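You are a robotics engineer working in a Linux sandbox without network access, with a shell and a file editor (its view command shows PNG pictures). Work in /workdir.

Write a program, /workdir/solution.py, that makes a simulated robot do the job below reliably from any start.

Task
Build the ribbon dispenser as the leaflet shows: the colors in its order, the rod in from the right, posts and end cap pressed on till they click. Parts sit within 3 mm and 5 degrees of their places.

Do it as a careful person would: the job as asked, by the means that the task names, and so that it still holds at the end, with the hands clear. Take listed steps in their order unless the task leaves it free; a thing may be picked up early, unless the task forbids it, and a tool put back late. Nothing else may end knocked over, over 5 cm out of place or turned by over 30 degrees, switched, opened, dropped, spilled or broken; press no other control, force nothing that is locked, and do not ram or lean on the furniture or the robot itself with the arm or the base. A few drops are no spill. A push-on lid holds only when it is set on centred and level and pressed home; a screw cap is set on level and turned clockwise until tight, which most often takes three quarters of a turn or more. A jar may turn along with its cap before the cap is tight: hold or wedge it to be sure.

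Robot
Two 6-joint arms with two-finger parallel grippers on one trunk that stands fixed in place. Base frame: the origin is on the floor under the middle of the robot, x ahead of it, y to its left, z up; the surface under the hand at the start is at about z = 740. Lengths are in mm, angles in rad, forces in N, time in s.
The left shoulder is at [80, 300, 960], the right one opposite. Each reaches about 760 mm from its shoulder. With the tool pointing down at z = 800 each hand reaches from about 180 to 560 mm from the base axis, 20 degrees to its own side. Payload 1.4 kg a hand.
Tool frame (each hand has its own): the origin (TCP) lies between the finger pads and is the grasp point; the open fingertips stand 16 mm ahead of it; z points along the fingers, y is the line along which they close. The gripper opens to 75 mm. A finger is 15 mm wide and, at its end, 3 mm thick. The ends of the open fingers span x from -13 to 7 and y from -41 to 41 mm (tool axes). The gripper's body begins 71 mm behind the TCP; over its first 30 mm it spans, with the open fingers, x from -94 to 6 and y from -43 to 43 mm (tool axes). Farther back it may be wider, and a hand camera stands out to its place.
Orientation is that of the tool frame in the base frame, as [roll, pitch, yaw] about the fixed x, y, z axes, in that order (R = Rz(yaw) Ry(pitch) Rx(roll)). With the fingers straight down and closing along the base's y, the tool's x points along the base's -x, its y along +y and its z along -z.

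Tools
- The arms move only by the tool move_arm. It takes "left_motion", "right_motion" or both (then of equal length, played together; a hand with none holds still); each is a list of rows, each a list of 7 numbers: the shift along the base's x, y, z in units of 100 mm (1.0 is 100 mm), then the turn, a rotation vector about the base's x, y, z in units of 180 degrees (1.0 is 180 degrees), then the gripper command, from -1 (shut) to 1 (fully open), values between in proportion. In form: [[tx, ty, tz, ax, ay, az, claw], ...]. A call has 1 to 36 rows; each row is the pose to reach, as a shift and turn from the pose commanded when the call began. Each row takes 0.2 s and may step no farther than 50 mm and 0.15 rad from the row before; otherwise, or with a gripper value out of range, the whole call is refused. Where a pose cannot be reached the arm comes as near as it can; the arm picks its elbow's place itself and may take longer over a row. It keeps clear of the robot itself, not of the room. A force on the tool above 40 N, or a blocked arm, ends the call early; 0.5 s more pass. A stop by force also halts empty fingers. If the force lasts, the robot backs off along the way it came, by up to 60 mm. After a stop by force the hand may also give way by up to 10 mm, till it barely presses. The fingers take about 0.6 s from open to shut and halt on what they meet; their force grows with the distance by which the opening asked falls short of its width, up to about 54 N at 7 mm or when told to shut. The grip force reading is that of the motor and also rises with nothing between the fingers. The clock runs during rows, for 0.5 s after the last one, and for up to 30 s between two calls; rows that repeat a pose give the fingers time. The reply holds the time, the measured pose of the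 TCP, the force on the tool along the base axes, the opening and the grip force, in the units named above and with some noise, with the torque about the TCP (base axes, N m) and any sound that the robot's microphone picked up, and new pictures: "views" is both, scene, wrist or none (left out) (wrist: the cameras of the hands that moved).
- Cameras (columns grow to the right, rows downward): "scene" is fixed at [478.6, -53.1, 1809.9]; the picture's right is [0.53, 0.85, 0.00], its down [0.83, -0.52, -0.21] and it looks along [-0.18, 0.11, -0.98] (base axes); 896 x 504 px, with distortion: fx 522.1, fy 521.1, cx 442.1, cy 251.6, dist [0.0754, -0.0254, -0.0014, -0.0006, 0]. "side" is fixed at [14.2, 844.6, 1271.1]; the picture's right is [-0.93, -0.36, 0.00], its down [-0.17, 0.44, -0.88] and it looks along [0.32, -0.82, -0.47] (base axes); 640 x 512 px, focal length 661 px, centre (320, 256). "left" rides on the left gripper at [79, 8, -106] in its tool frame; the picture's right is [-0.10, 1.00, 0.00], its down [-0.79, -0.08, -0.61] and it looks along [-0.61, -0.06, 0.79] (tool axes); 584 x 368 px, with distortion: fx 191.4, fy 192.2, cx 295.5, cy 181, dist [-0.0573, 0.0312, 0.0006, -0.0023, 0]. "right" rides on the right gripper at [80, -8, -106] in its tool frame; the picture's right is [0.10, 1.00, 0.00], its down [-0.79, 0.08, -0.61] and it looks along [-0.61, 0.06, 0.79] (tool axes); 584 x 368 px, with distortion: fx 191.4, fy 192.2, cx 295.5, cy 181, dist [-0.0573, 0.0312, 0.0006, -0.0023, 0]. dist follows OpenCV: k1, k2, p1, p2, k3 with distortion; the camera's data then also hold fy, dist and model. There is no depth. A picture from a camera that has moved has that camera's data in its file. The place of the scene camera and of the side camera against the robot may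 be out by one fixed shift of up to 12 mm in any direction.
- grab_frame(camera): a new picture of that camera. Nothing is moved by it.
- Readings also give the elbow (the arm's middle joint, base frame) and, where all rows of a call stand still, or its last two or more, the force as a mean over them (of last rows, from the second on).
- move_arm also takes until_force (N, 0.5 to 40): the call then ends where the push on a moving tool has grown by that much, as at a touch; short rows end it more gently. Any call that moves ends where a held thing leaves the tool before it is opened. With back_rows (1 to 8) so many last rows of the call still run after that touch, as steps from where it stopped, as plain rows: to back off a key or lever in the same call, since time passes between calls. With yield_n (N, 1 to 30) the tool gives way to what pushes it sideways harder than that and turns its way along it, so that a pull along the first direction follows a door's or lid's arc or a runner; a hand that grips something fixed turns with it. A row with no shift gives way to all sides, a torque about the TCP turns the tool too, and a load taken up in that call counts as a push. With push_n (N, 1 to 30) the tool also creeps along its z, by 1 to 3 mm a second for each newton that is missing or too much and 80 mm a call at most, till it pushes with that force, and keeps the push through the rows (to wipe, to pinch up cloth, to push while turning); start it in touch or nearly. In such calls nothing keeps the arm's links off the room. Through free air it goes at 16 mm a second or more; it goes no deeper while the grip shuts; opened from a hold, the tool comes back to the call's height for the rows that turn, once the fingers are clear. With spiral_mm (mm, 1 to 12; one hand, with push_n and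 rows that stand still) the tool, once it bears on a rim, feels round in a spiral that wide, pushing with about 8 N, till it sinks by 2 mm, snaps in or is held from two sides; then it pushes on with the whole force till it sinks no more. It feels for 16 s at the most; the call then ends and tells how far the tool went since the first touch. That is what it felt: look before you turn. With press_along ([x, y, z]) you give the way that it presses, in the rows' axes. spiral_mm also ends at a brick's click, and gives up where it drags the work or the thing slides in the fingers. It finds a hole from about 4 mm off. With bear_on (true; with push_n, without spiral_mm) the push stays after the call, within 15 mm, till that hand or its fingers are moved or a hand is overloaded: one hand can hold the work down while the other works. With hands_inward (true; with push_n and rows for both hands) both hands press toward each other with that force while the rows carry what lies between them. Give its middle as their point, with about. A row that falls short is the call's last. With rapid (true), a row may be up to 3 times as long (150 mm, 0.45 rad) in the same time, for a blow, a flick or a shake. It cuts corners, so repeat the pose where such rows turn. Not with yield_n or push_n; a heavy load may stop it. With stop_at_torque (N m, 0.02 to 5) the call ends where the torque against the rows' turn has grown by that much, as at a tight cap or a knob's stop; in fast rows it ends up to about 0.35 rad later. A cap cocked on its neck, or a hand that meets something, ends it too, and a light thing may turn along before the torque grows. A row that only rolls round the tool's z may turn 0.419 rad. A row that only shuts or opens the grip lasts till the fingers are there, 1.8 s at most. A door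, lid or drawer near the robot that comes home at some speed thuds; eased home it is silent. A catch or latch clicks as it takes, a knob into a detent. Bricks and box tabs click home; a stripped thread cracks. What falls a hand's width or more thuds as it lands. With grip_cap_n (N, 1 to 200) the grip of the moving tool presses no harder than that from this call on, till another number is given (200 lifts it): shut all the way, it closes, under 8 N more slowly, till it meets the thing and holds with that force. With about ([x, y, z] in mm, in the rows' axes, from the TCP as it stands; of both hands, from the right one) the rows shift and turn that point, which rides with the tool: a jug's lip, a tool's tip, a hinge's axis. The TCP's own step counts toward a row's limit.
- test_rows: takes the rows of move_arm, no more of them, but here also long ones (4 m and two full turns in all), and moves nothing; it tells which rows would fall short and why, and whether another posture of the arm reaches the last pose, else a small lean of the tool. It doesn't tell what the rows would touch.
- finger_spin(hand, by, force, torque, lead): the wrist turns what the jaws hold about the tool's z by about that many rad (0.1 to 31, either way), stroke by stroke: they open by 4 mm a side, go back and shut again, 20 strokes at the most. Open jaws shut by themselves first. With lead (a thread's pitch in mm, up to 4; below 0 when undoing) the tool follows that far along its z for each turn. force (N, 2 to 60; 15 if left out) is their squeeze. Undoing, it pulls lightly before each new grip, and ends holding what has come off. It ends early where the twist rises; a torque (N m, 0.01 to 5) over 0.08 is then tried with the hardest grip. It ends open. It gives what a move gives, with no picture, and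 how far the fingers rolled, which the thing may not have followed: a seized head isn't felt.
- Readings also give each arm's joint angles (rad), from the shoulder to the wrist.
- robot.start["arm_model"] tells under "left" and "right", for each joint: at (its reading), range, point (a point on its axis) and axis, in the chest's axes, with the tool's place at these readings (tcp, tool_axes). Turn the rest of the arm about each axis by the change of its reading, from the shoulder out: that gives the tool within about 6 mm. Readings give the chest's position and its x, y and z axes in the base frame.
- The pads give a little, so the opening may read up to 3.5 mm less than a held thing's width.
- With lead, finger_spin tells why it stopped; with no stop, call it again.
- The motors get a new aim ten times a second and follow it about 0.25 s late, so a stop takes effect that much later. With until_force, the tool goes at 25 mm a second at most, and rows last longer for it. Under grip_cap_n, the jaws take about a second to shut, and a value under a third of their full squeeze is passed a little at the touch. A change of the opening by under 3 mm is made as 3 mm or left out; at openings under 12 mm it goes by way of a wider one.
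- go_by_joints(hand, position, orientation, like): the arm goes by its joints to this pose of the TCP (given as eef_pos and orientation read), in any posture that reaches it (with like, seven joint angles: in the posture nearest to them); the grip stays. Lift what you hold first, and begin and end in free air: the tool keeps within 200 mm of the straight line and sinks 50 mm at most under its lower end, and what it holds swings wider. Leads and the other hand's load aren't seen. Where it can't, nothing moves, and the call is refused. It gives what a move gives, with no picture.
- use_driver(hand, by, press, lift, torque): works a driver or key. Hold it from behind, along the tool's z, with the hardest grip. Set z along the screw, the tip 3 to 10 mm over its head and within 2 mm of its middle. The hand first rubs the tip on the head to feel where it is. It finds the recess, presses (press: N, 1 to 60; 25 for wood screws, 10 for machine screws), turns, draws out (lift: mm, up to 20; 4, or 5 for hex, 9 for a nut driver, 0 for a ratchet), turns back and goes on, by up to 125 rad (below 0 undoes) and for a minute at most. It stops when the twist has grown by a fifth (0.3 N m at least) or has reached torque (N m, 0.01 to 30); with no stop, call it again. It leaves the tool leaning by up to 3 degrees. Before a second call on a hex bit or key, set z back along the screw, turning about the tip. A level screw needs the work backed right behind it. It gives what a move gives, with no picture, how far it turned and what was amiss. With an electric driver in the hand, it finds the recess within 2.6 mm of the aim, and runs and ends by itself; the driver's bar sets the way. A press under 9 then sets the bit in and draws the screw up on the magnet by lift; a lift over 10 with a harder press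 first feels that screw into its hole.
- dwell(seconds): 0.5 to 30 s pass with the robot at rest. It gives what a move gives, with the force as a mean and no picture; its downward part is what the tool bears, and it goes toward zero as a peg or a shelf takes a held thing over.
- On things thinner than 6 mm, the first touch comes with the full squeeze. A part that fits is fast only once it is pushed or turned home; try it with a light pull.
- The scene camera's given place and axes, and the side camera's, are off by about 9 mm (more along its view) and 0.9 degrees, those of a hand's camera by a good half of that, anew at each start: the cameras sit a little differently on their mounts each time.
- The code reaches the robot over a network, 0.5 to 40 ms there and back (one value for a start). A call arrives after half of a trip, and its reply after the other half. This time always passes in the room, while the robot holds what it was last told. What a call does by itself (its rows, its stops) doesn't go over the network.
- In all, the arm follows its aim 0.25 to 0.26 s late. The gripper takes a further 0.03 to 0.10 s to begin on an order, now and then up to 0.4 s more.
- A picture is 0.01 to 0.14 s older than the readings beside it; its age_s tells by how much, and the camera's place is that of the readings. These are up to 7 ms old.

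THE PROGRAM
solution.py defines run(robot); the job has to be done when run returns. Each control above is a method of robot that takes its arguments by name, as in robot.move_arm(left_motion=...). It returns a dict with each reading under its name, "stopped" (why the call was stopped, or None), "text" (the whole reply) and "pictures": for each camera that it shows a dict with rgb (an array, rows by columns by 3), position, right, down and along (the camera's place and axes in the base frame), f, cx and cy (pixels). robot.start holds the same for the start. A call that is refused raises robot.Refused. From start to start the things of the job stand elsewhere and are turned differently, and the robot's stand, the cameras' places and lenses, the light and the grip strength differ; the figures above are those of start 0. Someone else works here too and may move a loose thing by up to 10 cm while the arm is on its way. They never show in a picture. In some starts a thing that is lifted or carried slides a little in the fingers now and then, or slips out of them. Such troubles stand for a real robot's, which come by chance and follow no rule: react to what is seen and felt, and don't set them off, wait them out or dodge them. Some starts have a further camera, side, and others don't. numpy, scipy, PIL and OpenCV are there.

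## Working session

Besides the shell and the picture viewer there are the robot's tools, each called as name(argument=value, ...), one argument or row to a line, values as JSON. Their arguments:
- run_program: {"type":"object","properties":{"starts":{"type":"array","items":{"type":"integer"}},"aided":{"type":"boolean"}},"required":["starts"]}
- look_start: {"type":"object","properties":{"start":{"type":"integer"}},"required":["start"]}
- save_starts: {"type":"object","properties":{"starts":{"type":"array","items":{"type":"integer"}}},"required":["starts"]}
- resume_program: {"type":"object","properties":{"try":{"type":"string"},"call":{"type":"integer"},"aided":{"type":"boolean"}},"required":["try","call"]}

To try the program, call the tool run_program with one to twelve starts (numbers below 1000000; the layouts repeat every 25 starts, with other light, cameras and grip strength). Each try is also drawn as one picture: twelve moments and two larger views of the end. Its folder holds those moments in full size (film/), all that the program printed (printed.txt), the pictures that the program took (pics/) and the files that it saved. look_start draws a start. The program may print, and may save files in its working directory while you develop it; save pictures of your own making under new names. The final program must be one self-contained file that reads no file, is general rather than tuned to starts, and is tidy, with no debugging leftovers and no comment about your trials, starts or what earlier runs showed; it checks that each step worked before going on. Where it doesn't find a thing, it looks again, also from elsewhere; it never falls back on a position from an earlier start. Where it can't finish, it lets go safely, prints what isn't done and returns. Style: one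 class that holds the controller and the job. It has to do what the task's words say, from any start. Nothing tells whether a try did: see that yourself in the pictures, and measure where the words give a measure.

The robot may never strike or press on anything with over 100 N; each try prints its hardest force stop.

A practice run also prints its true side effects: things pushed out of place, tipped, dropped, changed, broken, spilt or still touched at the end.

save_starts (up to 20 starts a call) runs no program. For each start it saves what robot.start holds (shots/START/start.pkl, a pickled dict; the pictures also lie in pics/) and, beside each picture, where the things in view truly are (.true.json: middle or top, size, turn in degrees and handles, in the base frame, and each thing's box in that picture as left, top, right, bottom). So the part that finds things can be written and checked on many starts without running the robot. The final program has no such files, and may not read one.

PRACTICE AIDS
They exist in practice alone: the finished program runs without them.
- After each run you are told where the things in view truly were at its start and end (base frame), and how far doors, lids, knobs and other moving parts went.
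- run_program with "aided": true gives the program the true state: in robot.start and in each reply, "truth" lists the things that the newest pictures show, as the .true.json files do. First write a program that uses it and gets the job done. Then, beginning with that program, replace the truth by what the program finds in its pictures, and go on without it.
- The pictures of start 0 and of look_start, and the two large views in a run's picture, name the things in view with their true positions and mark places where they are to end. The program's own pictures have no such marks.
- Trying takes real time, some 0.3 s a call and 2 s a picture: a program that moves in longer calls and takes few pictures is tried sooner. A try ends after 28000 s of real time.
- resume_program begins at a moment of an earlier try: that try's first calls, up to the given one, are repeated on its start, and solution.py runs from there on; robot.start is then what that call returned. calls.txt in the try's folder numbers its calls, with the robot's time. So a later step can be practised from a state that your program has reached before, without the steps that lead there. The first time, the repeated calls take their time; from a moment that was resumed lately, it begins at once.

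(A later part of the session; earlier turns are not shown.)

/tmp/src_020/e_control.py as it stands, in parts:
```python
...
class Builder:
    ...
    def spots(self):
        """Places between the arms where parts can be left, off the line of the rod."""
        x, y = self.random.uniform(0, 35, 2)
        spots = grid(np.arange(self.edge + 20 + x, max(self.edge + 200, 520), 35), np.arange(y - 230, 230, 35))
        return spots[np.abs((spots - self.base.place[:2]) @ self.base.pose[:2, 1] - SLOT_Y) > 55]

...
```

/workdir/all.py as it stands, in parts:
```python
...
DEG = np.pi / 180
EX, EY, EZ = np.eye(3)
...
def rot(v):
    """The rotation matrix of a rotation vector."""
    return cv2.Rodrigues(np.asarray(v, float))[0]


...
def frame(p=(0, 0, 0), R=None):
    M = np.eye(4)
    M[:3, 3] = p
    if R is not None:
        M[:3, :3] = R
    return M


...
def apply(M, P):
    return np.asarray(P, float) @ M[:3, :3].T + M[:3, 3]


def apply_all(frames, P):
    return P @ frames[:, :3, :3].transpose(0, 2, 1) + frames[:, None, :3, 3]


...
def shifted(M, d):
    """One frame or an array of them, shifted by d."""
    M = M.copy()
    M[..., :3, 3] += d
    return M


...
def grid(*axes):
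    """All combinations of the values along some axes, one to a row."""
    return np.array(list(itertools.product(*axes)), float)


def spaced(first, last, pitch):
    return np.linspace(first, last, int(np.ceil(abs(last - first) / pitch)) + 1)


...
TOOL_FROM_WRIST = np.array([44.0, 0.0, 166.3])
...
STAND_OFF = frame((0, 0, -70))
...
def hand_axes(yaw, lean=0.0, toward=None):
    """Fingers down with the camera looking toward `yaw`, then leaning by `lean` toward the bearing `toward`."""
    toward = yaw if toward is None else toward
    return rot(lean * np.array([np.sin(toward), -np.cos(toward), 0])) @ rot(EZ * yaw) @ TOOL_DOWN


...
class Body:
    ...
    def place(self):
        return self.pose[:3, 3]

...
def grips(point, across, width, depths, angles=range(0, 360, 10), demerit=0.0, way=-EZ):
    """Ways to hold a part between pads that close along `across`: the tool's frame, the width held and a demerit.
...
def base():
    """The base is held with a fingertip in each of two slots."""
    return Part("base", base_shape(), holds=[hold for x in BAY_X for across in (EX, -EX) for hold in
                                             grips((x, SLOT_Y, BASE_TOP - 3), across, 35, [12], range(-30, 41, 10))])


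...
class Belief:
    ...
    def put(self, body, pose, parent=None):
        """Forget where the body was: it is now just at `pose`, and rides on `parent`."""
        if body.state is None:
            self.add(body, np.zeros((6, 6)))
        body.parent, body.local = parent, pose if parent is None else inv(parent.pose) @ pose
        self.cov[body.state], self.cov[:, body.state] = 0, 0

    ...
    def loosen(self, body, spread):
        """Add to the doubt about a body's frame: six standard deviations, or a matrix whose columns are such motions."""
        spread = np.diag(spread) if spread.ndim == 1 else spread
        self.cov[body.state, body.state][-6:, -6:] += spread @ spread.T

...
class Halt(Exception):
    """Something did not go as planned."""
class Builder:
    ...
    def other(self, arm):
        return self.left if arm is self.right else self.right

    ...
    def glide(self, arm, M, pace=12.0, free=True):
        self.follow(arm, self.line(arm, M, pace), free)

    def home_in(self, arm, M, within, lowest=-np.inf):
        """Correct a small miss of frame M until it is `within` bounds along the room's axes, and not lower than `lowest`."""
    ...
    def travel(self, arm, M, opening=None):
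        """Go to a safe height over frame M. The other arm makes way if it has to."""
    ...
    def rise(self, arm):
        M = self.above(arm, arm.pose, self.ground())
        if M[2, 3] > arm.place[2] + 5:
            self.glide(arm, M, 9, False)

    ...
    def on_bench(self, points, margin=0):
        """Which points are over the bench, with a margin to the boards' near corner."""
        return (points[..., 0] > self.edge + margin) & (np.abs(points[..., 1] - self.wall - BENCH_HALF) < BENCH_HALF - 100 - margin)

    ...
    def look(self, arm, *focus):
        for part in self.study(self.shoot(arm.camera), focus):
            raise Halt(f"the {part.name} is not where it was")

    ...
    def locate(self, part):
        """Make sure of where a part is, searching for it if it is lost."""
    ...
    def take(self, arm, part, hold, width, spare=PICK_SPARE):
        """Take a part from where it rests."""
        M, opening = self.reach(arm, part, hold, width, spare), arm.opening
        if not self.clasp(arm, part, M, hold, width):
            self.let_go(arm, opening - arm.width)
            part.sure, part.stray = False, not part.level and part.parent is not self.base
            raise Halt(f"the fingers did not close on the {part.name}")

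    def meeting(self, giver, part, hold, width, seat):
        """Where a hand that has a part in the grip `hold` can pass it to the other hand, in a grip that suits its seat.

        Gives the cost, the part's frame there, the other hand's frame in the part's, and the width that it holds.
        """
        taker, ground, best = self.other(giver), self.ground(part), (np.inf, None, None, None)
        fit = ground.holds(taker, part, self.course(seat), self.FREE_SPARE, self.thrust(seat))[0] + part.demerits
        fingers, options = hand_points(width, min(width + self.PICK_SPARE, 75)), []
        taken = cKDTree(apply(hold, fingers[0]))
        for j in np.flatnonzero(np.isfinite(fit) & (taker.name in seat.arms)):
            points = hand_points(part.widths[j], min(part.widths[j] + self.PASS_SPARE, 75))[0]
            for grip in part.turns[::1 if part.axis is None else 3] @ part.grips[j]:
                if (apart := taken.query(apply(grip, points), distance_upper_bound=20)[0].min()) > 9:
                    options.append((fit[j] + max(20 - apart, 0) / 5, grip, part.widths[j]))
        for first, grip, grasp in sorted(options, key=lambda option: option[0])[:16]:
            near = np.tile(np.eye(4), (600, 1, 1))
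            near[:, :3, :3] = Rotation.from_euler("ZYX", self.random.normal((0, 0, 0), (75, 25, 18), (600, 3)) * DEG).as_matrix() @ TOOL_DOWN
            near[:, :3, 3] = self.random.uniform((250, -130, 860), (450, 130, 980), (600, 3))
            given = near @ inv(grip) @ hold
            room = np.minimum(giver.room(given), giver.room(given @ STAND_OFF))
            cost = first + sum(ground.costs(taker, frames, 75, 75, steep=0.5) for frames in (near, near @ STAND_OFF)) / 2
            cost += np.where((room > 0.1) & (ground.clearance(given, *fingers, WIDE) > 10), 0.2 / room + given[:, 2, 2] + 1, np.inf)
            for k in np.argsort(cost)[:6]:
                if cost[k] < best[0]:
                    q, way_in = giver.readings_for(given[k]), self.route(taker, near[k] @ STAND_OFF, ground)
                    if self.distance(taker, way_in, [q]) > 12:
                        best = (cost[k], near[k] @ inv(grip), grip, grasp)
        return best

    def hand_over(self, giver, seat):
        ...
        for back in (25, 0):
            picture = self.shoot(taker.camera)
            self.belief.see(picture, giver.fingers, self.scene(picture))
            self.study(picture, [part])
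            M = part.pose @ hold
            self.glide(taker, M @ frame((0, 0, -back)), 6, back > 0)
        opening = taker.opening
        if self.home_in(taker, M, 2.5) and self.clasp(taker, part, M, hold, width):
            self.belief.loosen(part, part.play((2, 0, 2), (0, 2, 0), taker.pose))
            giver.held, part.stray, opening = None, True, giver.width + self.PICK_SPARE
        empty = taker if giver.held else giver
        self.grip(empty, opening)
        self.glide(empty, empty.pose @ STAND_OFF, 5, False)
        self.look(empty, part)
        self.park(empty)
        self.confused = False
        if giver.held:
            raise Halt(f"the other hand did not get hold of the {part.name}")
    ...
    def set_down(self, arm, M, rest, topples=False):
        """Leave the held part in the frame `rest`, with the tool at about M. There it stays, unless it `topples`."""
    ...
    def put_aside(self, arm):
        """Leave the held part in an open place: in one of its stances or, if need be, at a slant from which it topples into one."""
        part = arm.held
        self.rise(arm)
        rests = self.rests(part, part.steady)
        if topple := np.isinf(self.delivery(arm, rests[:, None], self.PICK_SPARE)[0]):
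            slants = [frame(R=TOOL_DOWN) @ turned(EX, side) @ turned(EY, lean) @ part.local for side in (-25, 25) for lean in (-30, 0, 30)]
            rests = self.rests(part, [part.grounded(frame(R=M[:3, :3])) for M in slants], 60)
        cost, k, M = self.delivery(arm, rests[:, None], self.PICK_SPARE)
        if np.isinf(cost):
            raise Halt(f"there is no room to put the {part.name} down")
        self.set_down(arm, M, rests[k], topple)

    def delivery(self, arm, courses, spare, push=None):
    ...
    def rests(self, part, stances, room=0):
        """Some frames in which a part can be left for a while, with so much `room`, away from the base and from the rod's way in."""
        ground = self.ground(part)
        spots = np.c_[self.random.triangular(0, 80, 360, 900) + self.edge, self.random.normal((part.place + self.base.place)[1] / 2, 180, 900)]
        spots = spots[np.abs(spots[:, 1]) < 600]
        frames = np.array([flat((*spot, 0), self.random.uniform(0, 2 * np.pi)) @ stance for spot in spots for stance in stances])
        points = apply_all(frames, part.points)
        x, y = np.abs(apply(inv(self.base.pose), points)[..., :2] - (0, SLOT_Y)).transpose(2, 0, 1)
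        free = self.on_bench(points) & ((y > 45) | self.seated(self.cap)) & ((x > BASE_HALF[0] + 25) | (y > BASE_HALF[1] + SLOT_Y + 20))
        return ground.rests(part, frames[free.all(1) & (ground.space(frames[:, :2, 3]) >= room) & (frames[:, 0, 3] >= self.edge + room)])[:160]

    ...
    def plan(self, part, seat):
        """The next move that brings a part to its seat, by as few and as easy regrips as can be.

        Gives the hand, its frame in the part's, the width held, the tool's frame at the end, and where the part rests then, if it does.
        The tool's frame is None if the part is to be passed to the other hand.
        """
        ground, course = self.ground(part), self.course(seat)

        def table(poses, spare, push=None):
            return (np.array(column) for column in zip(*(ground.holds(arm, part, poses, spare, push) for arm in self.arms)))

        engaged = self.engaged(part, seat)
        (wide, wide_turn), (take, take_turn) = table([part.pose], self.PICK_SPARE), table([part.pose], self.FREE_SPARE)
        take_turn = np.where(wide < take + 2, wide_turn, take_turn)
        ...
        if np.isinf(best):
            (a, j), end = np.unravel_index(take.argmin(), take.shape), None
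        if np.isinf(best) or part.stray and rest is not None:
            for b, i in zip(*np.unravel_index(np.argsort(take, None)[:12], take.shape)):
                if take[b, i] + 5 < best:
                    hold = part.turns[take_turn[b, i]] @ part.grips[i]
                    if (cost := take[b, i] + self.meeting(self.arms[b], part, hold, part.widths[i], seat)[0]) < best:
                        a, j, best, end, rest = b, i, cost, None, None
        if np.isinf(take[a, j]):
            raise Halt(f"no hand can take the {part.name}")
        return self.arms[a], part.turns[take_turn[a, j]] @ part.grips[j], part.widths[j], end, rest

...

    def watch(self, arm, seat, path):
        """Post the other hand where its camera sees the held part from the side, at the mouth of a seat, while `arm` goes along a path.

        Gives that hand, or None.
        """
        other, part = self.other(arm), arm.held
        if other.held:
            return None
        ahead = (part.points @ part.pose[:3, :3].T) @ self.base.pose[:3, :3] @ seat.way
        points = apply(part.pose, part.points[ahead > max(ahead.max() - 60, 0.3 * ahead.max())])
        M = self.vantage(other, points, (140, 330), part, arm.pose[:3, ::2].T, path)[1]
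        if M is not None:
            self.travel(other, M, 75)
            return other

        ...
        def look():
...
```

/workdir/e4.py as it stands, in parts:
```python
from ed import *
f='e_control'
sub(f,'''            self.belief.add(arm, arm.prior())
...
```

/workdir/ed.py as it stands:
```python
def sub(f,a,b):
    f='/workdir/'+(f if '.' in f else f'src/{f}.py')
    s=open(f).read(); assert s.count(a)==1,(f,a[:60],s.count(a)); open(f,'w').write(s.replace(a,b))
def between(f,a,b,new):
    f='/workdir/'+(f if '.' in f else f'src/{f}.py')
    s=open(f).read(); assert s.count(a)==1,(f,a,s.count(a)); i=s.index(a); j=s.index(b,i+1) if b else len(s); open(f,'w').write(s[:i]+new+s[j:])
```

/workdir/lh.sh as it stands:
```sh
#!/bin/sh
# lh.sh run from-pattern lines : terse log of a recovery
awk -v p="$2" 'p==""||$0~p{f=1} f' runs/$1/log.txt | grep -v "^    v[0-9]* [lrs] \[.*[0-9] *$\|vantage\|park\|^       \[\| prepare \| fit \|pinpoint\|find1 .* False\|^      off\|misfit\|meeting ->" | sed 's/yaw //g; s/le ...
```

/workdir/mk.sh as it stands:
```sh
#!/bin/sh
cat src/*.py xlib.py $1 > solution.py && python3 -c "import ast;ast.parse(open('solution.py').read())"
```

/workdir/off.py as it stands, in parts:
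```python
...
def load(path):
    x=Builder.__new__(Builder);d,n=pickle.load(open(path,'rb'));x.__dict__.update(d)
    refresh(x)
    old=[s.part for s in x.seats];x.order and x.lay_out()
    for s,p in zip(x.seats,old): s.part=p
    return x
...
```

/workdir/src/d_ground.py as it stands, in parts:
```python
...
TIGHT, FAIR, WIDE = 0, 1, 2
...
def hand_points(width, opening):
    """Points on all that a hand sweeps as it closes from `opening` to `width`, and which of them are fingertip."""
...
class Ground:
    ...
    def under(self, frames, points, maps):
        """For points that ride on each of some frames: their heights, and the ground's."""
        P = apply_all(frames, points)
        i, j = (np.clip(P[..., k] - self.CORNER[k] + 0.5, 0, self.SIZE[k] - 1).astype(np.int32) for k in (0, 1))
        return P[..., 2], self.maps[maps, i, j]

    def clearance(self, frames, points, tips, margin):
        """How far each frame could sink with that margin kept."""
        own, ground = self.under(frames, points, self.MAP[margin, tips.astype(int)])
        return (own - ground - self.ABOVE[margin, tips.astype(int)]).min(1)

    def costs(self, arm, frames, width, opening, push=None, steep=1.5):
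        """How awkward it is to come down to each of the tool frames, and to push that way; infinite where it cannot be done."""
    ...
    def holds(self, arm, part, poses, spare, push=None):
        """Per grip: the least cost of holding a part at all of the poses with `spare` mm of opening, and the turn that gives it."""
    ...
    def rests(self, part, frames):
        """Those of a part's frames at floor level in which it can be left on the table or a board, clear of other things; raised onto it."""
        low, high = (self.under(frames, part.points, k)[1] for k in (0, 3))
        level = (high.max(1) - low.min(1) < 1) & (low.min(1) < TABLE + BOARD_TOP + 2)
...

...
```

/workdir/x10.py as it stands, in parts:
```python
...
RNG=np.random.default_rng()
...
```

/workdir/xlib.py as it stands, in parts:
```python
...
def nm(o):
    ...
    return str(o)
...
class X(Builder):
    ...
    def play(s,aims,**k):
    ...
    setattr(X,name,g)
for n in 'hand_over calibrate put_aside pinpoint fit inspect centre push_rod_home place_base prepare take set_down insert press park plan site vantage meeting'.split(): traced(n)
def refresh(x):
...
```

```bash
cd /workdir && grep -n -A12 "^192 " runs/032_start18/log.txt | cut -c1-150; cat t45.py
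```

```text
265:192 436s prepare divider divider
266-  meeting -> (inf None None None) 0.6s
267-  plan -> (right <-12 0 -25|yaw 180 lean -120 side 0> 70 None None) 1.0s
268:192 436s take right divider <-12 0 -25|yaw 180 lean -120 side 0> 70 16
269:192 436s park left
270-    v55 r [divi] base9 rod 10 divi9 divi9 divi9 
271-    shut 68.9 54.0
272-198 462s hand_over right divider
273-198 462s park left
274-    v56 r [divi] base9 rod 10 divi10 divi9 
275-  meeting -> (inf None None None) 0.6s
276-199 462s put_aside right
277-200 464s set_down right <621 -266 790|yaw -99 lean 0 side 24> <634 -254 768|yaw 80 lean 59 side -25> True
278-    v57 r [divi] rod 8 rod10 divi8 bar7 end 8 
279-HALT the divider was held awkwardly
280-205 473s calibrate
281-  vantage -> (4.6 <416 -305 908|yaw -71 lean 2 side 7>) 0.1s
"""plans for a flat divider at random places"""
from off import *
import collections
rng=np.random.default_rng(int(sys.argv[2]))
for run in sys.argv[3:]:
    fs=sorted(glob.glob(f'runs/{run}/state*.pkl'))
    xs=[x for x in map(load,fs[:14]) if x.seats and sum(bool(s.part) for s in x.seats) in(1,2,3) and not any(p.stray for p in x.parts) and not any(a.held for a in x.arms)]
    out=[]
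    for k in range(int(sys.argv[1])):
        x=xs[rng.integers(len(xs))];seat=next(s for s in x.seats if not s.part);d=next(d for d in x.dividers if not x.seated(d))
        home=d.pose;g=x.ground(d);goal=apply(x.base.pose,seat.local[:3,3])
        for a in x.arms: x.belief.moved(a,a.readings_for(x.parking(a)))
        while 1:
            t=rng.uniform(0,1);p=home[:3,3]*(1-t)+goal*t+rng.normal(0,70,3)
            M=flat((*p[:2],0),rng.uniform(0,7))@d.stances[1]
            own,gr=g.under(M[None],d.points,0)
            if np.ptp(gr)<1 and x.on_bench(p,-10): break
        par=d.parent;x.belief.put(d,shifted(M,EZ*gr.max()));d.stray=d.sure=True;t=time.process_time();log=[]
        mt=x.meeting
        def spy(*a):
            r=mt(*a);log.append(r[0]);return r
        x.meeting=spy
        try:
            r=x.plan(d,seat);o='rest' if r[4] is not None else 'direct' if r[3] is not None else f'pass{r[2]}{r[0].name[0]}:{min(log):.1f}/{np.isfinite(log).sum()}of{len(log)}'
        except Halt as e: o='NONE'+str((d.place-x.base.place)[:2].round())+str(d.place[:2].round())
        del x.meeting;out.append(o);x.belief.put(d,home,par);d.stray=False
    print(run[4:],' '.join(out),'%.1fs'%(time.process_time()-t),flush=True)
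```

```bash
cd /workdir && rm -rf src_032 && cp -r src src_032 && python3 - <<'E'
from ed import *
# sibling seats
sub('e_control','''        taker, ground, best = self.other(giver), self.ground(part), (np.inf, None, None, None)
        fit =''','''        taker, ground, best = self.other(giver), self.ground(part), (np.inf, None, None, None)
        twin = min((twin for twin in self.seats if twin.parts is seat.parts and not twin.part), key=lambda twin: taker.side * twin.local[0, 3])
        seat.local, twin.local = twin.local, seat.local
        fit =''')
sub('e_control','''        Gives the cost, the part's frame there, the other hand's frame in the part's, and the width that it holds.
''','''        Gives the cost, the part's frame there, the other hand's frame in the part's, and the width that it holds.
        The seat trades places with the free one of its kind that is nearest to that hand.
''')
sub('e_control','''            room = np.minimum(giver.room(given), giver.room(given @ STAND_OFF))
''','''            wrist = apply_all(given @ STAND_OFF, -TOOL_FROM_WRIST[None])[:, 0]
            room = np.minimum(giver.room(given), giver.room(given @ STAND_OFF)) * (wrist[:, 0] > 240)
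''')
sub('e_control','''            self.belief.loosen(part, part.play((2, 0, 2), (0, 2, 0), taker.pose))
''','')
# put aside
sub('e_control','''        rests = self.rests(part, part.steady)
        if topple''','''        rests = shifted(self.rests(part, part.steady), 3 * EZ)
        if topple''')
sub('e_control','''        self.set_down(arm, M, rests[k], topple)
''','''        self.set_down(arm, M, shifted(rests[k], -3 * EZ * (not topple)), topple)
''')
sub('e_control','''        spots = spots[np.abs(spots[:, 1]) < 600]
''','''        spots = spots[np.hypot(spots[:, 0], np.abs(spots[:, 1]) - 300) < 580 - room]
''')
# sweep
sub('e_control','''        The tool's frame is None if the part is to be passed to the other hand.
''','''        The tool's frame is None if the part is to be passed to the other hand. Gives None if no hand can take the part.
''')
between('e_control','''        if np.isinf(take[a, j]):
            raise Halt(f"no hand can take''','    def watch(','''        if np.isfinite(take[a, j]):
            return self.arms[a], part.turns[take_turn[a, j]] @ part.grips[j], part.widths[j], end, rest

    def sweep(self, part, length=50):
        """Push a part toward a more open place with the shut fingertips."""
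        ground, whole, hand, options = self.ground(part), self.ground(), hand_points(0, 0), []
        points = apply(part.pose, part.points) - part.place
        axes = np.array([frame(R=hand_axes(*angles)) @ frame((0, 0, -15)) for angles in grid(range(0, 360, 30), (0, 25, 45)) * DEG])
        for way in (rot(EZ * bearing * DEG) @ EX for bearing in range(0, 360, 15)):
            track = points[np.abs(points @ np.cross(EZ, way)) < 8]
            begin = part.place + way * (np.min(track @ way) - 12)
            tools = np.array([shifted(axes, begin + t * way) for t in spaced(0, length + 12, 8)])
            lift = 0.3 - np.max([np.zeros(len(axes)) + ground.clearance(frames, *hand, TIGHT) for frames in tools[:0]] or [0], 0)
            lift = 0.3 - np.min([ground.clearance(frames, *hand, TIGHT) for frames in tools], 0)
            tools = shifted(tools, lift[:, None] * EZ)
            fit = (lift < track[:, 2].max() - 2.5) & (whole.clearance(tools[0], *hand, TIGHT) > -1)
            poses = np.array([shifted(part.pose, t * way) for t in spaced(10, length, 10)])
            own, below = ground.under(poses, part.points, -1)
            ease = min(ground.holds(arm, part, poses[-1:], self.PICK_SPARE)[0].min() for arm in self.arms)
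            first = np.clip(below - own, 0, 12).max(1).mean() + min(ease, 8) + np.linalg.norm(poses[-1, :3, 3] - self.base.place) / 30
            for arm in self.arms if self.on_bench(poses[-1, :3, 3]) and fit.any() else ():
                cost = first + sum(ground.costs(arm, tools[k, fit], 0, 0, steep=0.5) for k in (0, -1)) / 2
                options.append((cost.min() + self.random.uniform(), arm, *tools[:, fit][[0, -1], cost.argmin()], poses[-1]))
        cost, arm, begin, end, pose = min(options, key=lambda option: option[0], default=[np.inf] * 5)
        if np.isinf(cost):
            raise Halt(f"no hand can get at the {part.name}")
        self.shunned.append(begin)
        self.travel(arm, begin, 0)
        planned = part.place
        self.look(arm, part)
        begin, end = (shifted(M, part.place - planned) for M in (begin, end))
        self.glide(arm, begin, 5, False)
        self.home_in(arm, begin, (4, 4, 1.2))
        self.belief.put(part, pose)
        part.sure = False
        self.glide(arm, end, 4, False)
        self.glide(arm, shifted(end, 0.1 * (begin - end)[:3, 3]), 4, False)

    def prepare(self, part, seat):
        """Put a part where a hand can take it in a grip that suits its seat. Gives the plan for that last move."""
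        for _ in range(6):
            self.locate(part)
            if move := self.plan(part, seat):
                arm, hold, width, end, rest = move
                if rest is None:
                    return arm, hold, width, end
                self.take(arm, part, hold, width)
                self.rise(arm)
                self.set_down(arm, end, rest)
            elif part.stray:
                self.sweep(part)
            else:
                part.sure, part.stray = False, True
        raise Halt(f"the {part.name} could not be laid ready")

''')
sub('e_control','''            lift = 0.3 - np.max([np.zeros(len(axes)) + ground.clearance(frames, *hand, TIGHT) for frames in tools[:0]] or [0], 0)
''','')
sub('xlib.py',"'hand_over calibrate","'sweep hand_over calibrate")
sub('t45.py',"r=x.plan(d,seat);o=","r=x.plan(d,seat)\n            if r is None: raise Halt()\n            o=")
sub('t45.py',"except Halt as e: o='NONE'+str((d.place-x.base.place)[:2].round())+str(d.place[:2].round())","""except Halt as e:
            o='NONE'+str((d.place-x.base.place)[:2].round())+str(d.place[:2].round());p0=d.place
            x.travel=x.look=x.home_in=lambda *a:None;gl=[];x.glide=lambda a,M,*k:gl.append(a.name+nm(M))
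            try: x.sweep(d);d.sure=True;o+=f' swept {(d.place-p0)[:2].round()} {gl[0]} then {x.plan(d,seat) is not None}'
            except Halt as e: o+=str(e)
            print(o)""")
E
cat > t50.py <<'E'
from off import *
x=load('runs/032_start18/state0171.pkl');d=x.dividers[0]
d=min(x.dividers,key=lambda d:np.linalg.norm(d.place-(408,267,772)));d.stray=d.sure=True;print(d.pose)
seat=x.seats[4];seat.part=None
print(x.plan(d,seat));p0=d.place;t=time.process_time()
x.travel=x.look=x.home_in=lambda *a:None;gl=[];x.glide=lambda a,M,*k:gl.append(a.name+nm(M))
x.sweep(d);print(gl,d.place-p0,time.process_time()-t)
E
python3 t50.py; timeout 500 python3 t45.py 40 1 026_start0 026_start4 027_start18 | grep "^NONE"
```

```text
[[  0.41   0.54  -0.74 408.04]
 [ -0.44  -0.59  -0.68 266.5 ]
 [ -0.8    0.6    0.   772.03]
 [  0.     0.     0.     1.  ]]
None
['left<421 316 805|yaw 59 lean 0 side 0>', 'left<405 256 805|yaw 59 lean 0 side 0>', 'left<407 262 805|yaw 59 lean 0 side 0>'] [-12.94 -48.3    0.  ] 0.2981945599999999
NONE[218. 344.][600. 459.] swept [-13. -48.] left<607 501 757|yaw 29 lean 25 side 0> then True
NONE[197. -77.][579.  38.] swept [25. 43.] left<551 2 757|yaw -30 lean 25 side 0> then False
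NONE[127.   9.][530.  20.] swept [ 0. 50.] right<524 -41 757|yaw 29 lean 25 side 0> then True
NONE[116.   7.][519.  18.] swept [ 0. 50.] left<512 -35 757|yaw 0 lean 25 side 0> then True
NONE[124.  21.][527.  32.] swept [13. 48.] left<512 -13 757|yaw -90 lean 25 side 0> then Trueall.py:1826: RuntimeWarning: divide by zero encountered in divide
  cost += np.where((room > 0.1) & (ground.clearance(given, *fingers, WIDE) > 10), 0.2 / room + given[:, 2, 2] + 1, np.inf)
```

```bash
cd /workdir && python3 - <<'E'
from ed import *
sub('e_control','''            wrist = apply_all(given @ STAND_OFF, -TOOL_FROM_WRIST[None])[:, 0]
            room = np.minimum(giver.room(given), giver.room(given @ STAND_OFF)) * (wrist[:, 0] > 240)
''','''            room, wrist = np.minimum(giver.room(given), giver.room(given @ STAND_OFF)), (given @ STAND_OFF @ frame(-TOOL_FROM_WRIST))[:, :3, 3]
            free = (room > 0.1) & (wrist[:, 0] > 240) & (ground.clearance(given, *fingers, WIDE) > 10)
''')
sub('e_control','''np.where((room > 0.1) & (ground.clearance(given, *fingers, WIDE) > 10), 0.2''','''np.where(free, 0.2''')
E
cp x10.py x11.py; cat >> x11.py <<'E'
_plan=X.plan
def plan(s,part,seat):
    if part.stray and not getattr(part,'swept',0) and part.place[2]<765:
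        part.swept=1
        if RNG.random()<0.4: return None
    return _plan(s,part,seat)
X.plan=plan
E
./mk.sh x11.py; timeout 400 python3 t45.py 12 2 026_start0 026_start4 027_start18
```

```text
start0 pass62l:5.0/1of1 pass70l:2.6/1of1 pass62l:5.0/1of1 pass70l:2.8/1of1 pass62l:4.4/1of1 pass62r:4.7/4of4 pass70l:2.5/1of1 pass70l:2.1/1of1 pass70l:2.2/1of2 pass70l:2.6/1of1 pass62l:3.7/1of1 pass70l:2.8/1of1 1.0s
start4 pass62l:4.7/1of1 pass70l:3.3/1of1 pass70l:3.6/1of2 pass70l:2.7/1of1 pass70l:3.7/1of1 pass70l:2.5/5of5 pass70l:3.3/1of1 pass70l:2.6/5of5 pass62l:4.8/1of1 pass70l:3.4/2of2 pass70l:3.1/1of1 pass70l:4.1/1of1 0.7s
start18 pass70l:3.0/1of1 pass62l:4.8/1of1 pass70l:2.6/1of1 pass70l:3.4/1of1 pass70l:3.0/1of1 pass62l:5.8/4of5 pass62l:5.6/5of6 pass70l:3.0/1of1 pass70l:2.6/1of1 pass70r:3.1/1of1 pass70l:3.8/1of1 pass70r:2.9/1of1 0.7s
```

run_program(
  starts=[1,8,18,6,11,13],
  aided=true,
)

```text
start 1: the program ran to its end; ended at 656 s after 334 calls; force stops 0; side effects: none; picture: runs/033_start1/film.png
truly, at the start (base frame, mm): dispenser base middle [548.0, -12.0, 758.0], turned -163.0 degrees; white divider middle [446.0, 401.0, 779.0], turned -91.0 degrees; white divider middle [445.0, 355.0, 779.0], turned -91.0 degrees; white divider middle [444.0, 309.0, 779.0], turned -91.0 degrees; white divider middle [443.0, 263.0, 779.0], turned -91.0 degrees; white divider middle [443.0, 217.0, 779.0], turned -91.0 degrees; pink ribbon spool middle [559.0, 275.0, 776.0], turned -1.0 degrees; green ribbon spool middle [558.0, 211.0, 776.0], turned -1.0 degrees; yellow ribbon spool middle [562.0, 403.0, 776.0], turned -1.0 degrees; purple ribbon spool middle [561.0, 339.0, 776.0], turned -1.0 degrees; spool rod middle [626.0, -281.0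, 764.0], turned -174.0 degrees; dark guide bar middle [561.0, -287.0, 760.0], turned -84.0 degrees; rod end cap middle [493.0, -369.0, 759.0], turned 6.0 degrees; brass guide post middle [446.0, -214.0, 756.0], turned -104.0 degrees; brass guide post middle [473.0, -289.0, 756.0], turned -121.0 degrees; rod board middle [556.0, -288.0, 752.0], turned -84.0 degrees
truly, at the end (base frame, mm): dispenser base middle [472.0, 17.0, 758.0], turned -90.0 degrees; white divider middle [492.0, -67.0, 785.0], turned 90.0 degrees; white divider middle [492.0, -25.0, 785.0], turned -91.0 degrees; white divider middle [492.0, 17.0, 785.0], turned -91.0 degrees; white divider middle [492.0, 59.0, 785.0], turned -91.0 degrees; white divider middle [492.0, 101.0, 785.0], turned -91.0 degrees; pink ribbon spool middle [559.0, 275.0, 776.0], turned -1.0 degrees; green ribbon spool middle [558.0, 211.0, 776.0], turned -1.0 degrees; yellow ribbon spool middle [562.0, 403.0, 776.0], turned -1.0 degrees; purple ribbon spool middle [560.0, 339.0, 776.0], turned -1.0 degrees; spool rod middle [626.0, -281.0, 764.0], turned -174.0 degrees; dark guide bar middle [561.0, -287.0, 760.0], turned -84.0 degrees; rod end cap middle [493.0, -369.0, 759.0], turned 6.0 degrees; brass guide post middle [446.0, -214.0, 756.0], turned -104.0 degrees; brass guide post middle [473.0, -289.0, 756.0], turned -121.0 degrees; rod board middle [556.0, -288.0, 752.0], turned -84.0 degrees
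The dispenser is built.

start 8: the program ran to its end; ended at 975 s after 587 calls; force stops 0; side effects: none; picture: runs/033_start8/film.png
truly, at the start (base frame, mm): dispenser base middle [360.0, 51.0, 758.0], turned 89.0 degrees; white divider middle [291.0, 472.0, 779.0], turned -85.0 degrees; white divider middle [296.0, 426.0, 779.0], turned -85.0 degrees; white divider middle [300.0, 380.0, 779.0], turned -85.0 degrees; white divider middle [304.0, 334.0, 779.0], turned -85.0 degrees; white divider middle [309.0, 289.0, 779.0], turned -85.0 degrees; pink ribbon spool middle [419.0, 359.0, 776.0], turned 5.0 degrees; green ribbon spool middle [425.0, 296.0, 776.0], turned 5.0 degrees; yellow ribbon spool middle [406.0, 487.0, 776.0], turned 5.0 degrees; purple ribbon spool middle [412.0, 423.0, 776.0], turned 5.0 degrees; spool rod middle [479.0, -227.0, 764.0], turned 177.0 degrees; dark guide bar middle [414.0, -222.0, 760.0], turned -93.0 degrees; rod end cap middle [334.0, -293.0, 759.0], turned -3.0 degrees; brass guide post middle [310.0, -131.0, 756.0], turned -23.0 degrees; brass guide post middle [327.0, -238.0, 756.0], turned -147.0 degrees; spool board middle [355.0, 386.0, 750.0], turned -85.0 degrees
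truly, at the end (base frame, mm): dispenser base middle [394.0, 54.0, 758.0], turned -87.0 degrees; white divider middle [421.0, 189.0, 756.0], turned -87.0 degrees; white divider middle [411.0, 96.0, 785.0], turned -87.0 degrees; white divider middle [414.0, 55.0, 785.0], turned -87.0 degrees; white divider middle [416.0, 13.0, 785.0], turned -87.0 degrees; white divider middle [418.0, -29.0, 785.0], turned -87.0 degrees; pink ribbon spool middle [418.0, 360.0, 776.0], turned 5.0 degrees; green ribbon spool middle [424.0, 296.0, 776.0], turned 5.0 degrees; yellow ribbon spool middle [406.0, 487.0, 776.0], turned 5.0 degrees; purple ribbon spool middle [412.0, 423.0, 776.0], turned 5.0 degrees; spool rod middle [479.0, -227.0, 764.0], turned 177.0 degrees; dark guide bar middle [414.0, -222.0, 760.0], turned -93.0 degrees; rod end cap middle [334.0, -293.0, 759.0], turned -3.0 degrees; brass guide post middle [310.0, -131.0, 756.0], turned -23.0 degrees; brass guide post middle [327.0, -238.0, 756.0], turned -147.0 degrees; spool board middle [355.0, 386.0, 750.0], turned -85.0 degrees
GAVE UP divider there is no room to put the divider down
GAVE UP divider no hand can get at the divider
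Not done: divider, divider

start 18: the program ran to its end; ended at 581 s after 267 calls; force stops 0; side effects: none; picture: runs/033_start18/film.png
truly, at the start (base frame, mm): dispenser base middle [470.0, 27.0, 758.0], turned -127.0 degrees; white divider middle [348.0, 429.0, 779.0], turned -91.0 degrees; white divider middle [347.0, 383.0, 779.0], turned -91.0 degrees; white divider middle [346.0, 337.0, 779.0], turned -91.0 degrees; white divider middle [345.0, 291.0, 779.0], turned -91.0 degrees; white divider middle [345.0, 245.0, 779.0], turned -91.0 degrees; pink ribbon spool middle [462.0, 303.0, 776.0], turned -1.0 degrees; green ribbon spool middle [460.0, 239.0, 776.0], turned -1.0 degrees; yellow ribbon spool middle [464.0, 431.0, 776.0], turned -1.0 degrees; purple ribbon spool middle [463.0, 367.0, 776.0], turned -1.0 degrees; spool rod middle [517.0, -287.0, 764.0], turned -169.0 degrees; dark guide bar middle [452.0, -298.0, 760.0], turned -79.0 degrees; rod end cap middle [392.0, -386.0, 759.0], turned 11.0 degrees; brass guide post middle [356.0, -252.0, 756.0], turned -33.0 degrees; brass guide post middle [370.0, -316.0, 756.0], turned -11.0 degrees; rod board middle [447.0, -299.0, 752.0], turned -79.0 degrees
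truly, at the end (base frame, mm): dispenser base middle [402.0, 7.0, 758.0], turned -90.0 degrees; white divider middle [422.0, 91.0, 785.0], turned -90.0 degrees; white divider middle [421.0, 49.0, 785.0], turned -89.0 degrees; white divider middle [512.0, 13.0, 743.0], turned -83.0 degrees; white divider middle [422.0, -34.0, 785.0], turned -90.0 degrees; white divider middle [423.0, -77.0, 785.0], turned -90.0 degrees; pink ribbon spool middle [462.0, 303.0, 776.0], turned -1.0 degrees; green ribbon spool middle [460.0, 239.0, 776.0], turned -1.0 degrees; yellow ribbon spool middle [464.0, 431.0, 776.0], turned -1.0 degrees; purple ribbon spool middle [463.0, 367.0, 776.0], turned -1.0 degrees; spool rod middle [517.0, -287.0, 764.0], turned -169.0 degrees; dark guide bar middle [452.0, -298.0, 760.0], turned -79.0 degrees; rod end cap middle [392.0, -386.0, 759.0], turned 11.0 degrees; brass guide post middle [356.0, -252.0, 756.0], turned -33.0 degrees; brass guide post middle [370.0, -316.0, 756.0], turned -11.0 degrees; rod board middle [447.0, -299.0, 752.0], turned -79.0 degrees
GAVE UP divider no hand can get at the divider
Not done: divider

start 6: the program ran to its end; ended at 736 s after 312 calls; force stops 0; side effects: none; picture: runs/033_start6/film.png
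truly, at the start (base frame, mm): dispenser base middle [361.0, 76.0, 758.0], turned 156.0 degrees; white divider middle [320.0, 447.0, 779.0], turned -85.0 degrees; white divider middle [323.0, 401.0, 779.0], turned -85.0 degrees; white divider middle [327.0, 355.0, 779.0], turned -85.0 degrees; white divider middle [331.0, 309.0, 779.0], turned -85.0 degrees; white divider middle [335.0, 264.0, 779.0], turned -85.0 degrees; pink ribbon spool middle [445.0, 333.0, 776.0], turned 5.0 degrees; green ribbon spool middle [451.0, 269.0, 776.0], turned 5.0 degrees; yellow ribbon spool middle [435.0, 460.0, 776.0], turned 5.0 degrees; purple ribbon spool middle [440.0, 397.0, 776.0], turned 5.0 degrees; spool rod middle [466.0, -189.0, 764.0], turned -173.0 degrees; dark guide bar middle [401.0, -196.0, 760.0], turned -83.0 degrees; rod end cap middle [335.0, -279.0, 759.0], turned 7.0 degrees; brass guide post middle [264.0, -160.0, 748.0], turned -178.0 degrees; brass guide post middle [342.0, -161.0, 756.0], turned 28.0 degrees; spool board middle [382.0, 360.0, 750.0], turned -85.0 degrees
truly, at the end (base frame, mm): dispenser base middle [385.0, 80.0, 758.0], turned -90.0 degrees; white divider middle [405.0, 163.0, 785.0], turned -90.0 degrees; white divider middle [404.0, 80.0, 785.0], turned -90.0 degrees; white divider middle [404.0, 36.0, 785.0], turned 90.0 degrees; white divider middle [405.0, 122.0, 785.0], turned -90.0 degrees; white divider middle [404.0, -4.0, 785.0], turned -90.0 degrees; pink ribbon spool middle [441.0, 295.0, 776.0], turned -177.0 degrees; green ribbon spool middle [442.0, 231.0, 776.0], turned 3.0 degrees; yellow ribbon spool middle [431.0, 422.0, 776.0], turned 3.0 degrees; purple ribbon spool middle [435.0, 358.0, 776.0], turned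 3.0 degrees; spool rod middle [466.0, -189.0, 764.0], turned -173.0 degrees; dark guide bar middle [401.0, -196.0, 760.0], turned -83.0 degrees; rod end cap middle [335.0, -279.0, 759.0], turned 7.0 degrees; brass guide post middle [264.0, -160.0, 748.0], turned -178.0 degrees; brass guide post middle [342.0, -161.0, 756.0], turned 28.0 degrees; spool board middle [376.0, 323.0, 750.0], turned -87.0 degrees
The dispenser is built.

start 11: the program ran to its end; ended at 550 s after 252 calls; force stops 0; side effects: none; picture: runs/033_start11/film.png
truly, at the start (base frame, mm): dispenser base middle [463.0, -60.0, 758.0], turned -17.0 degrees; white divider middle [385.0, 345.0, 779.0], turned -93.0 degrees; white divider middle [383.0, 299.0, 779.0], turned -93.0 degrees; white divider middle [380.0, 253.0, 779.0], turned -93.0 degrees; white divider middle [378.0, 207.0, 779.0], turned -93.0 degrees; white divider middle [376.0, 161.0, 779.0], turned -93.0 degrees; pink ribbon spool middle [494.0, 215.0, 776.0], turned -3.0 degrees; green ribbon spool middle [491.0, 151.0, 776.0], turned -3.0 degrees; yellow ribbon spool middle [501.0, 343.0, 776.0], turned -3.0 degrees; purple ribbon spool middle [498.0, 279.0, 776.0], turned -3.0 degrees; spool rod middle [601.0, -323.0, 764.0], turned 177.0 degrees; dark guide bar middle [536.0, -319.0, 760.0], turned -93.0 degrees; rod end cap middle [457.0, -390.0, 759.0], turned -3.0 degrees; brass guide post middle [454.0, -219.0, 756.0], turned -9.0 degrees; brass guide post middle [471.0, -278.0, 756.0], turned -116.0 degrees; spool board middle [435.0, 250.0, 750.0], turned -93.0 degrees
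truly, at the end (base frame, mm): dispenser base middle [395.0, -23.0, 758.0], turned -89.0 degrees; white divider middle [417.0, -106.0, 785.0], turned -88.0 degrees; white divider middle [417.0, -64.0, 785.0], turned -89.0 degrees; white divider middle [416.0, -20.0, 785.0], turned -89.0 degrees; white divider middle [415.0, 20.0, 785.0], turned 91.0 degrees; white divider middle [414.0, 62.0, 785.0], turned -89.0 degrees; pink ribbon spool middle [494.0, 215.0, 776.0], turned -3.0 degrees; green ribbon spool middle [491.0, 151.0, 776.0], turned -3.0 degrees; yellow ribbon spool middle [501.0, 343.0, 776.0], turned -3.0 degrees; purple ribbon spool middle [498.0, 279.0, 776.0], turned -3.0 degrees; spool rod middle [601.0, -323.0, 764.0], turned 177.0 degrees; dark guide bar middle [536.0, -319.0, 760.0], turned -93.0 degrees; rod end cap middle [457.0, -390.0, 759.0], turned -3.0 degrees; brass guide post middle [454.0, -219.0, 756.0], turned -9.0 degrees; brass guide post middle [471.0, -278.0, 756.0], turned -116.0 degrees; rod board middle [531.0, -318.0, 752.0], turned -93.0 degrees
The dispenser is built.

start 13: the program ran to its end; ended at 1117 s after 446 calls; force stops 0; side effects: none; picture: runs/033_start13/film.png
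truly, at the start (base frame, mm): dispenser base middle [448.0, -2.0, 758.0], turned 16.0 degrees; white divider middle [346.0, 361.0, 779.0], turned -81.0 degrees; white divider middle [353.0, 316.0, 779.0], turned -81.0 degrees; white divider middle [361.0, 271.0, 779.0], turned -81.0 degrees; white divider middle [368.0, 225.0, 779.0], turned -81.0 degrees; white divider middle [375.0, 180.0, 779.0], turned -81.0 degrees; pink ribbon spool middle [480.0, 258.0, 776.0], turned 9.0 degrees; green ribbon spool middle [490.0, 195.0, 776.0], turned 9.0 degrees; yellow ribbon spool middle [459.0, 384.0, 776.0], turned 9.0 degrees; purple ribbon spool middle [470.0, 321.0, 776.0], turned 9.0 degrees; spool rod middle [549.0, -317.0, 764.0], turned -174.0 degrees; dark guide bar middle [484.0, -322.0, 760.0], turned -84.0 degrees; rod end cap middle [416.0, -404.0, 759.0], turned 5.0 degrees; brass guide post middle [375.0, -221.0, 756.0], turned 133.0 degrees; brass guide post middle [429.0, -279.0, 756.0], turned 164.0 degrees; rod board middle [479.0, -323.0, 752.0], turned -84.0 degrees
truly, at the end (base frame, mm): dispenser base middle [395.0, 1.0, 758.0], turned -90.0 degrees; white divider middle [415.0, 1.0, 785.0], turned -90.0 degrees; white divider middle [416.0, -41.0, 785.0], turned -90.0 degrees; white divider middle [416.0, 43.0, 785.0], turned 90.0 degrees; white divider middle [416.0, -83.0, 785.0], turned -90.0 degrees; white divider middle [415.0, 85.0, 785.0], turned -90.0 degrees; pink ribbon spool middle [481.0, 262.0, 776.0], turned -172.0 degrees; green ribbon spool middle [489.0, 201.0, 776.0], turned 9.0 degrees; yellow ribbon spool middle [462.0, 389.0, 776.0], turned -172.0 degrees; purple ribbon spool middle [470.0, 325.0, 776.0], turned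 8.0 degrees; spool rod middle [549.0, -317.0, 764.0], turned -174.0 degrees; dark guide bar middle [484.0, -322.0, 760.0], turned -84.0 degrees; rod end cap middle [416.0, -404.0, 759.0], turned 5.0 degrees; brass guide post middle [375.0, -221.0, 756.0], turned 133.0 degrees; brass guide post middle [429.0, -279.0, 756.0], turned 164.0 degrees; rod board middle [479.0, -323.0, 752.0], turned -84.0 degrees
The dispenser is built.
```

```bash
cd /workdir && for s in 1 8 18 6 11 13; do echo "== $s inj $(grep -c INJECTED runs/033_start$s/log.txt) sweeps $(grep -c ' sweep ' runs/033_start$s/log.txt) ho $(grep -c ' hand_over ' runs/033_start$s/log.txt)"; grep -h "HALT\|GAVE\|CRASH" runs/033_start$s/log.txt | grep -v injected | cut -c1-100 | sort | uniq -c; done; W=110 ./lh.sh 033_start8 "INJECT" 70 | uniq
```

```text
== 1 inj 5 sweeps 0 ho 1
      1 HALT the divider jams short of its seat
== 8 inj 5 sweeps 8 ho 4
      1 GAVE UP divider no hand can get at the divider [('divider', array([724., 304., 793.]))]
      1 GAVE UP divider there is no room to put the divider down [('divider', array([417.,  53., 821.]))]
     14 HALT no hand can get at the divider
      5 HALT the divider does not find its way in
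== 18 inj 4 sweeps 8 ho 2
      1 GAVE UP divider no hand can get at the divider [('divider', array([512.,  12., 742.]))]
     14 HALT no hand can get at the divider
== 6 inj 4 sweeps 3 ho 3
      2 HALT a pose was out of reach
      1 HALT the base lies otherwise than was thought
      1 HALT the divider is not where it was
== 11 inj 4 sweeps 1 ho 1
== 13 inj 5 sweeps 6 ho 4
      1 HALT the divider is not where it was
      1 HALT the fingers did not close on the divider
INJECTED at [390. 190. 843.] row 5 width 0.0
HALT injected drop
 v11 find1 True [346 206 743.1] 3.0s [25, 24, 14] []
 v14 find3 True [346 206 742.8] 10.3s [98, 95, 92] [12, 90]
 plan -> (left <-14 0 5|0 90 0> 70 None None) 0.8s
72 127s take left <-14 0 5|0 90 0> 70 16
 shut 69 53.7
77 145s hand_over left
 shut 5 53.9
92 172s insert right <415 -33 804|3 20 0>
 plan -> (left <0 0 21|90 0 0> 6 <412 93 806|3 0 0> None) 0.1s
110 198s take left <0 0 21|90 0 0> 6 16
 shut 5 53.6
INJECTED at [404. 173. 869.] row 7 width 0.0
HALT injected drop
 v30 find1 True [376 200 742.9] 2.5s [15, 5, 0] []
 v33 find3 True [376 200 742.9] 12.1s [82, 77, 70] [12, 90]
 plan -> (left <-14 0 6|180 -90 0> 70 None None) 4.0s
131 244s take left <-14 0 6|180 -90 0> 70 16
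 shut 69 53.6
137 276s hand_over left
 shut 5 53.8
152 306s insert right <415 9 804|3 10 0>
 plan -> (left <0 0 21|90 0 0> 6 <415 51 806|3 0 0> None) 0.1s
169 331s take left <0 0 21|90 0 0> 6 16
 shut 5 53.8
INJECTED at [411. 52. 871.] row 12 width 0.0
HALT injected drop
 v49 find1 True [432 108 777.6] 3.2s [131, 129, 125] []
 truth dispenser leaflet [721, 150, 873] -83 0
 v52 find3 True [433 109 775.7] 10.6s [985, 984, 981] [12, 90]
 plan -> (left <-13 19 0|0 -180 -90> 62 None None) 5.2s
190 379s take left <-13 19 0|0 -180 -90> 62 16
 shut 61 54.2
196 410s hand_over left
 shut 5 53.6
211 439s insert right <391 50 802|3 30 0>
HALT the does not find its way in
266 499s insert right <393 49 801|1 28 0>
HALT the does not find its way in
322 560s insert right <392 49 800|1 29 0>
HALT the does not find its way in
375 615s put_aright
379 619s insert right <393 49 801|0 29 0>
HALT the does not find its way in
436 678s insert right <394 49 800|0 28 0>
HALT the does not find its way in
491 736s put_aright
GAVE UP there is no room to put the down [('divider', array([417., 53., 821.]))]
 plan -> (left <0 0 21|90 0 0> 6 <413 93 806|3 0 0> None) 0.0s
494 741s take left <0 0 21|90 0 0> 6 16
 shut 5 54.4
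INJECTED at [418. 187. 875.] row 9 width 0.0
HALT injected drop
 v125 find1 True [416 223 743.1] 2.7s [26, 24, 18] []
 v128 find3 True [417 223 742.3] 12.0s [107, 106, 104] [12, 90]
514 781s sweep
 v132 find3 True [373. 214 742.6] 12.6s [86, 79, 77] [12, 90]
 plan -> (left <-14 0 5|0 90 0> 70 None None) 1.6s
529 836s take left <-14 0 5|0 90 0> 70 16
 shut 69 54.2
534 860s hand_over left
 shut 5 54.3
549 890s insert right <410 92 814|3 20 0>
 plan -> (left <0 0 21|90 0 0> 6 <410 135 806|3 0 0> None) 0.0s
564 913s take left <0 0 21|90 0 0> 6 16
 shut 5 53.9
INJECTED at [406. 137. 872.] row 12 width 0.0
HALT injected drop
 v148 find1 True [727 306 793.3] 2.8s [11, 10, 9] []
```

```bash
cd /workdir && rm -f tmp/a.png; grep -n -A22 "^211 " runs/033_start8/log.txt | cut -c1-110 | head -30; python3 - <<'E'
import cv2,numpy as np
ims=[cv2.resize(cv2.imread(f'runs/033_start8/v{n:03d}.jpg'),None,fx=.6,fy=.6,interpolation=cv2.INTER_AREA) for n in (61,62,65,66)]
cv2.imwrite('tmp/a.png',np.vstack([np.hstack(ims[:2]),np.hstack(ims[2:])]))
E
```

```text
243:211 439s insert right divider <391 50 802|yaw 3 lean 30 side 0>
244-      off 37.7 [-0.5  2.   0. ] F [-0.3 -0.6  0.7]
245-  vantage -> (4.8 <446 204 842|yaw -33 lean 17 side -11>) 0.2s
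246-    v60 r [base,divi] base9 rod 9 spoo9 gree8 pink8 divi9 divi9 divi8 rod4 bar8 
247-    v61 l [base,divi] base8 rod 8 spoo9 gree8 rod4 divi7 divi7 end 7 
248-    v62 r [base,divi] base8 rod 9 spoo9 gree7 pink8 divi8 divi8 divi8 divi8 rod8 bar8 
249-    v63 l [base,divi] base8 rod 8 spoo10 gree9 rod3 divi7 divi7 divi7 
250-      off 14.9 [ 0.2 -1.3  0. ] F [-0.2 -0.3  0.1]
251-      off 15.6 [-1.3  0.5  0. ] F [-0.5 -1.3  0.3]
252-      off 10.6 [-0.5  0.1  0. ] F [-1.3 -1.2  1.6]
253-    v64 r [base,divi] base8 rod 9 spoo9 gree8 divi8 divi9 pink8 divi8 rod8 bar9 
254-    v65 l [base,divi] base8 base8 rod 8 spoo10 gree9 rod2 divi6 divi6 divi6 
255-      off 13.1 [-0.5 -0.7  0. ] F [-0.3 -0.7 -0.1]
256-      off 11.5 [-1.7 -0.6  0. ] F [-0.6 -0.4  3.7]
257-    v66 r [base,divi] base8 rod 9 spoo9 gree7 divi8 divi8 divi9 divi8 pink8 rod8 bar8 
258-    v67 l [base,divi] base8 rod 8 spoo10 gree8 rod2 divi6 divi7 divi7 
259-      off 14.4 [-0.1 -1.3  0. ] F [ 0.  -0.1  0.1]
260-      off 14.4 [-0.2 -0.9  0. ] F [ 1.2  1.3 -0.7]
261-      off 11.2 [-0.4  1.2  0. ] F [-3.4 -1.1  5.3]
262-      off 14.9 [0.  0.6 0. ] F [-0.5 -2.   0.3]
263-      off 11.7 [-0.6  3.3  0. ] F [-1.   0.2  3.3]
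264-    v68 r [base,divi] base8 rod 9 spoo9 gree8 divi8 divi8 divi9 divi8 pink7 rod8 bar9 
265-    v69 l [base,divi] base8 rod 8 spoo9 gree8 rod2 divi7 divi6 divi6 end 7 
```

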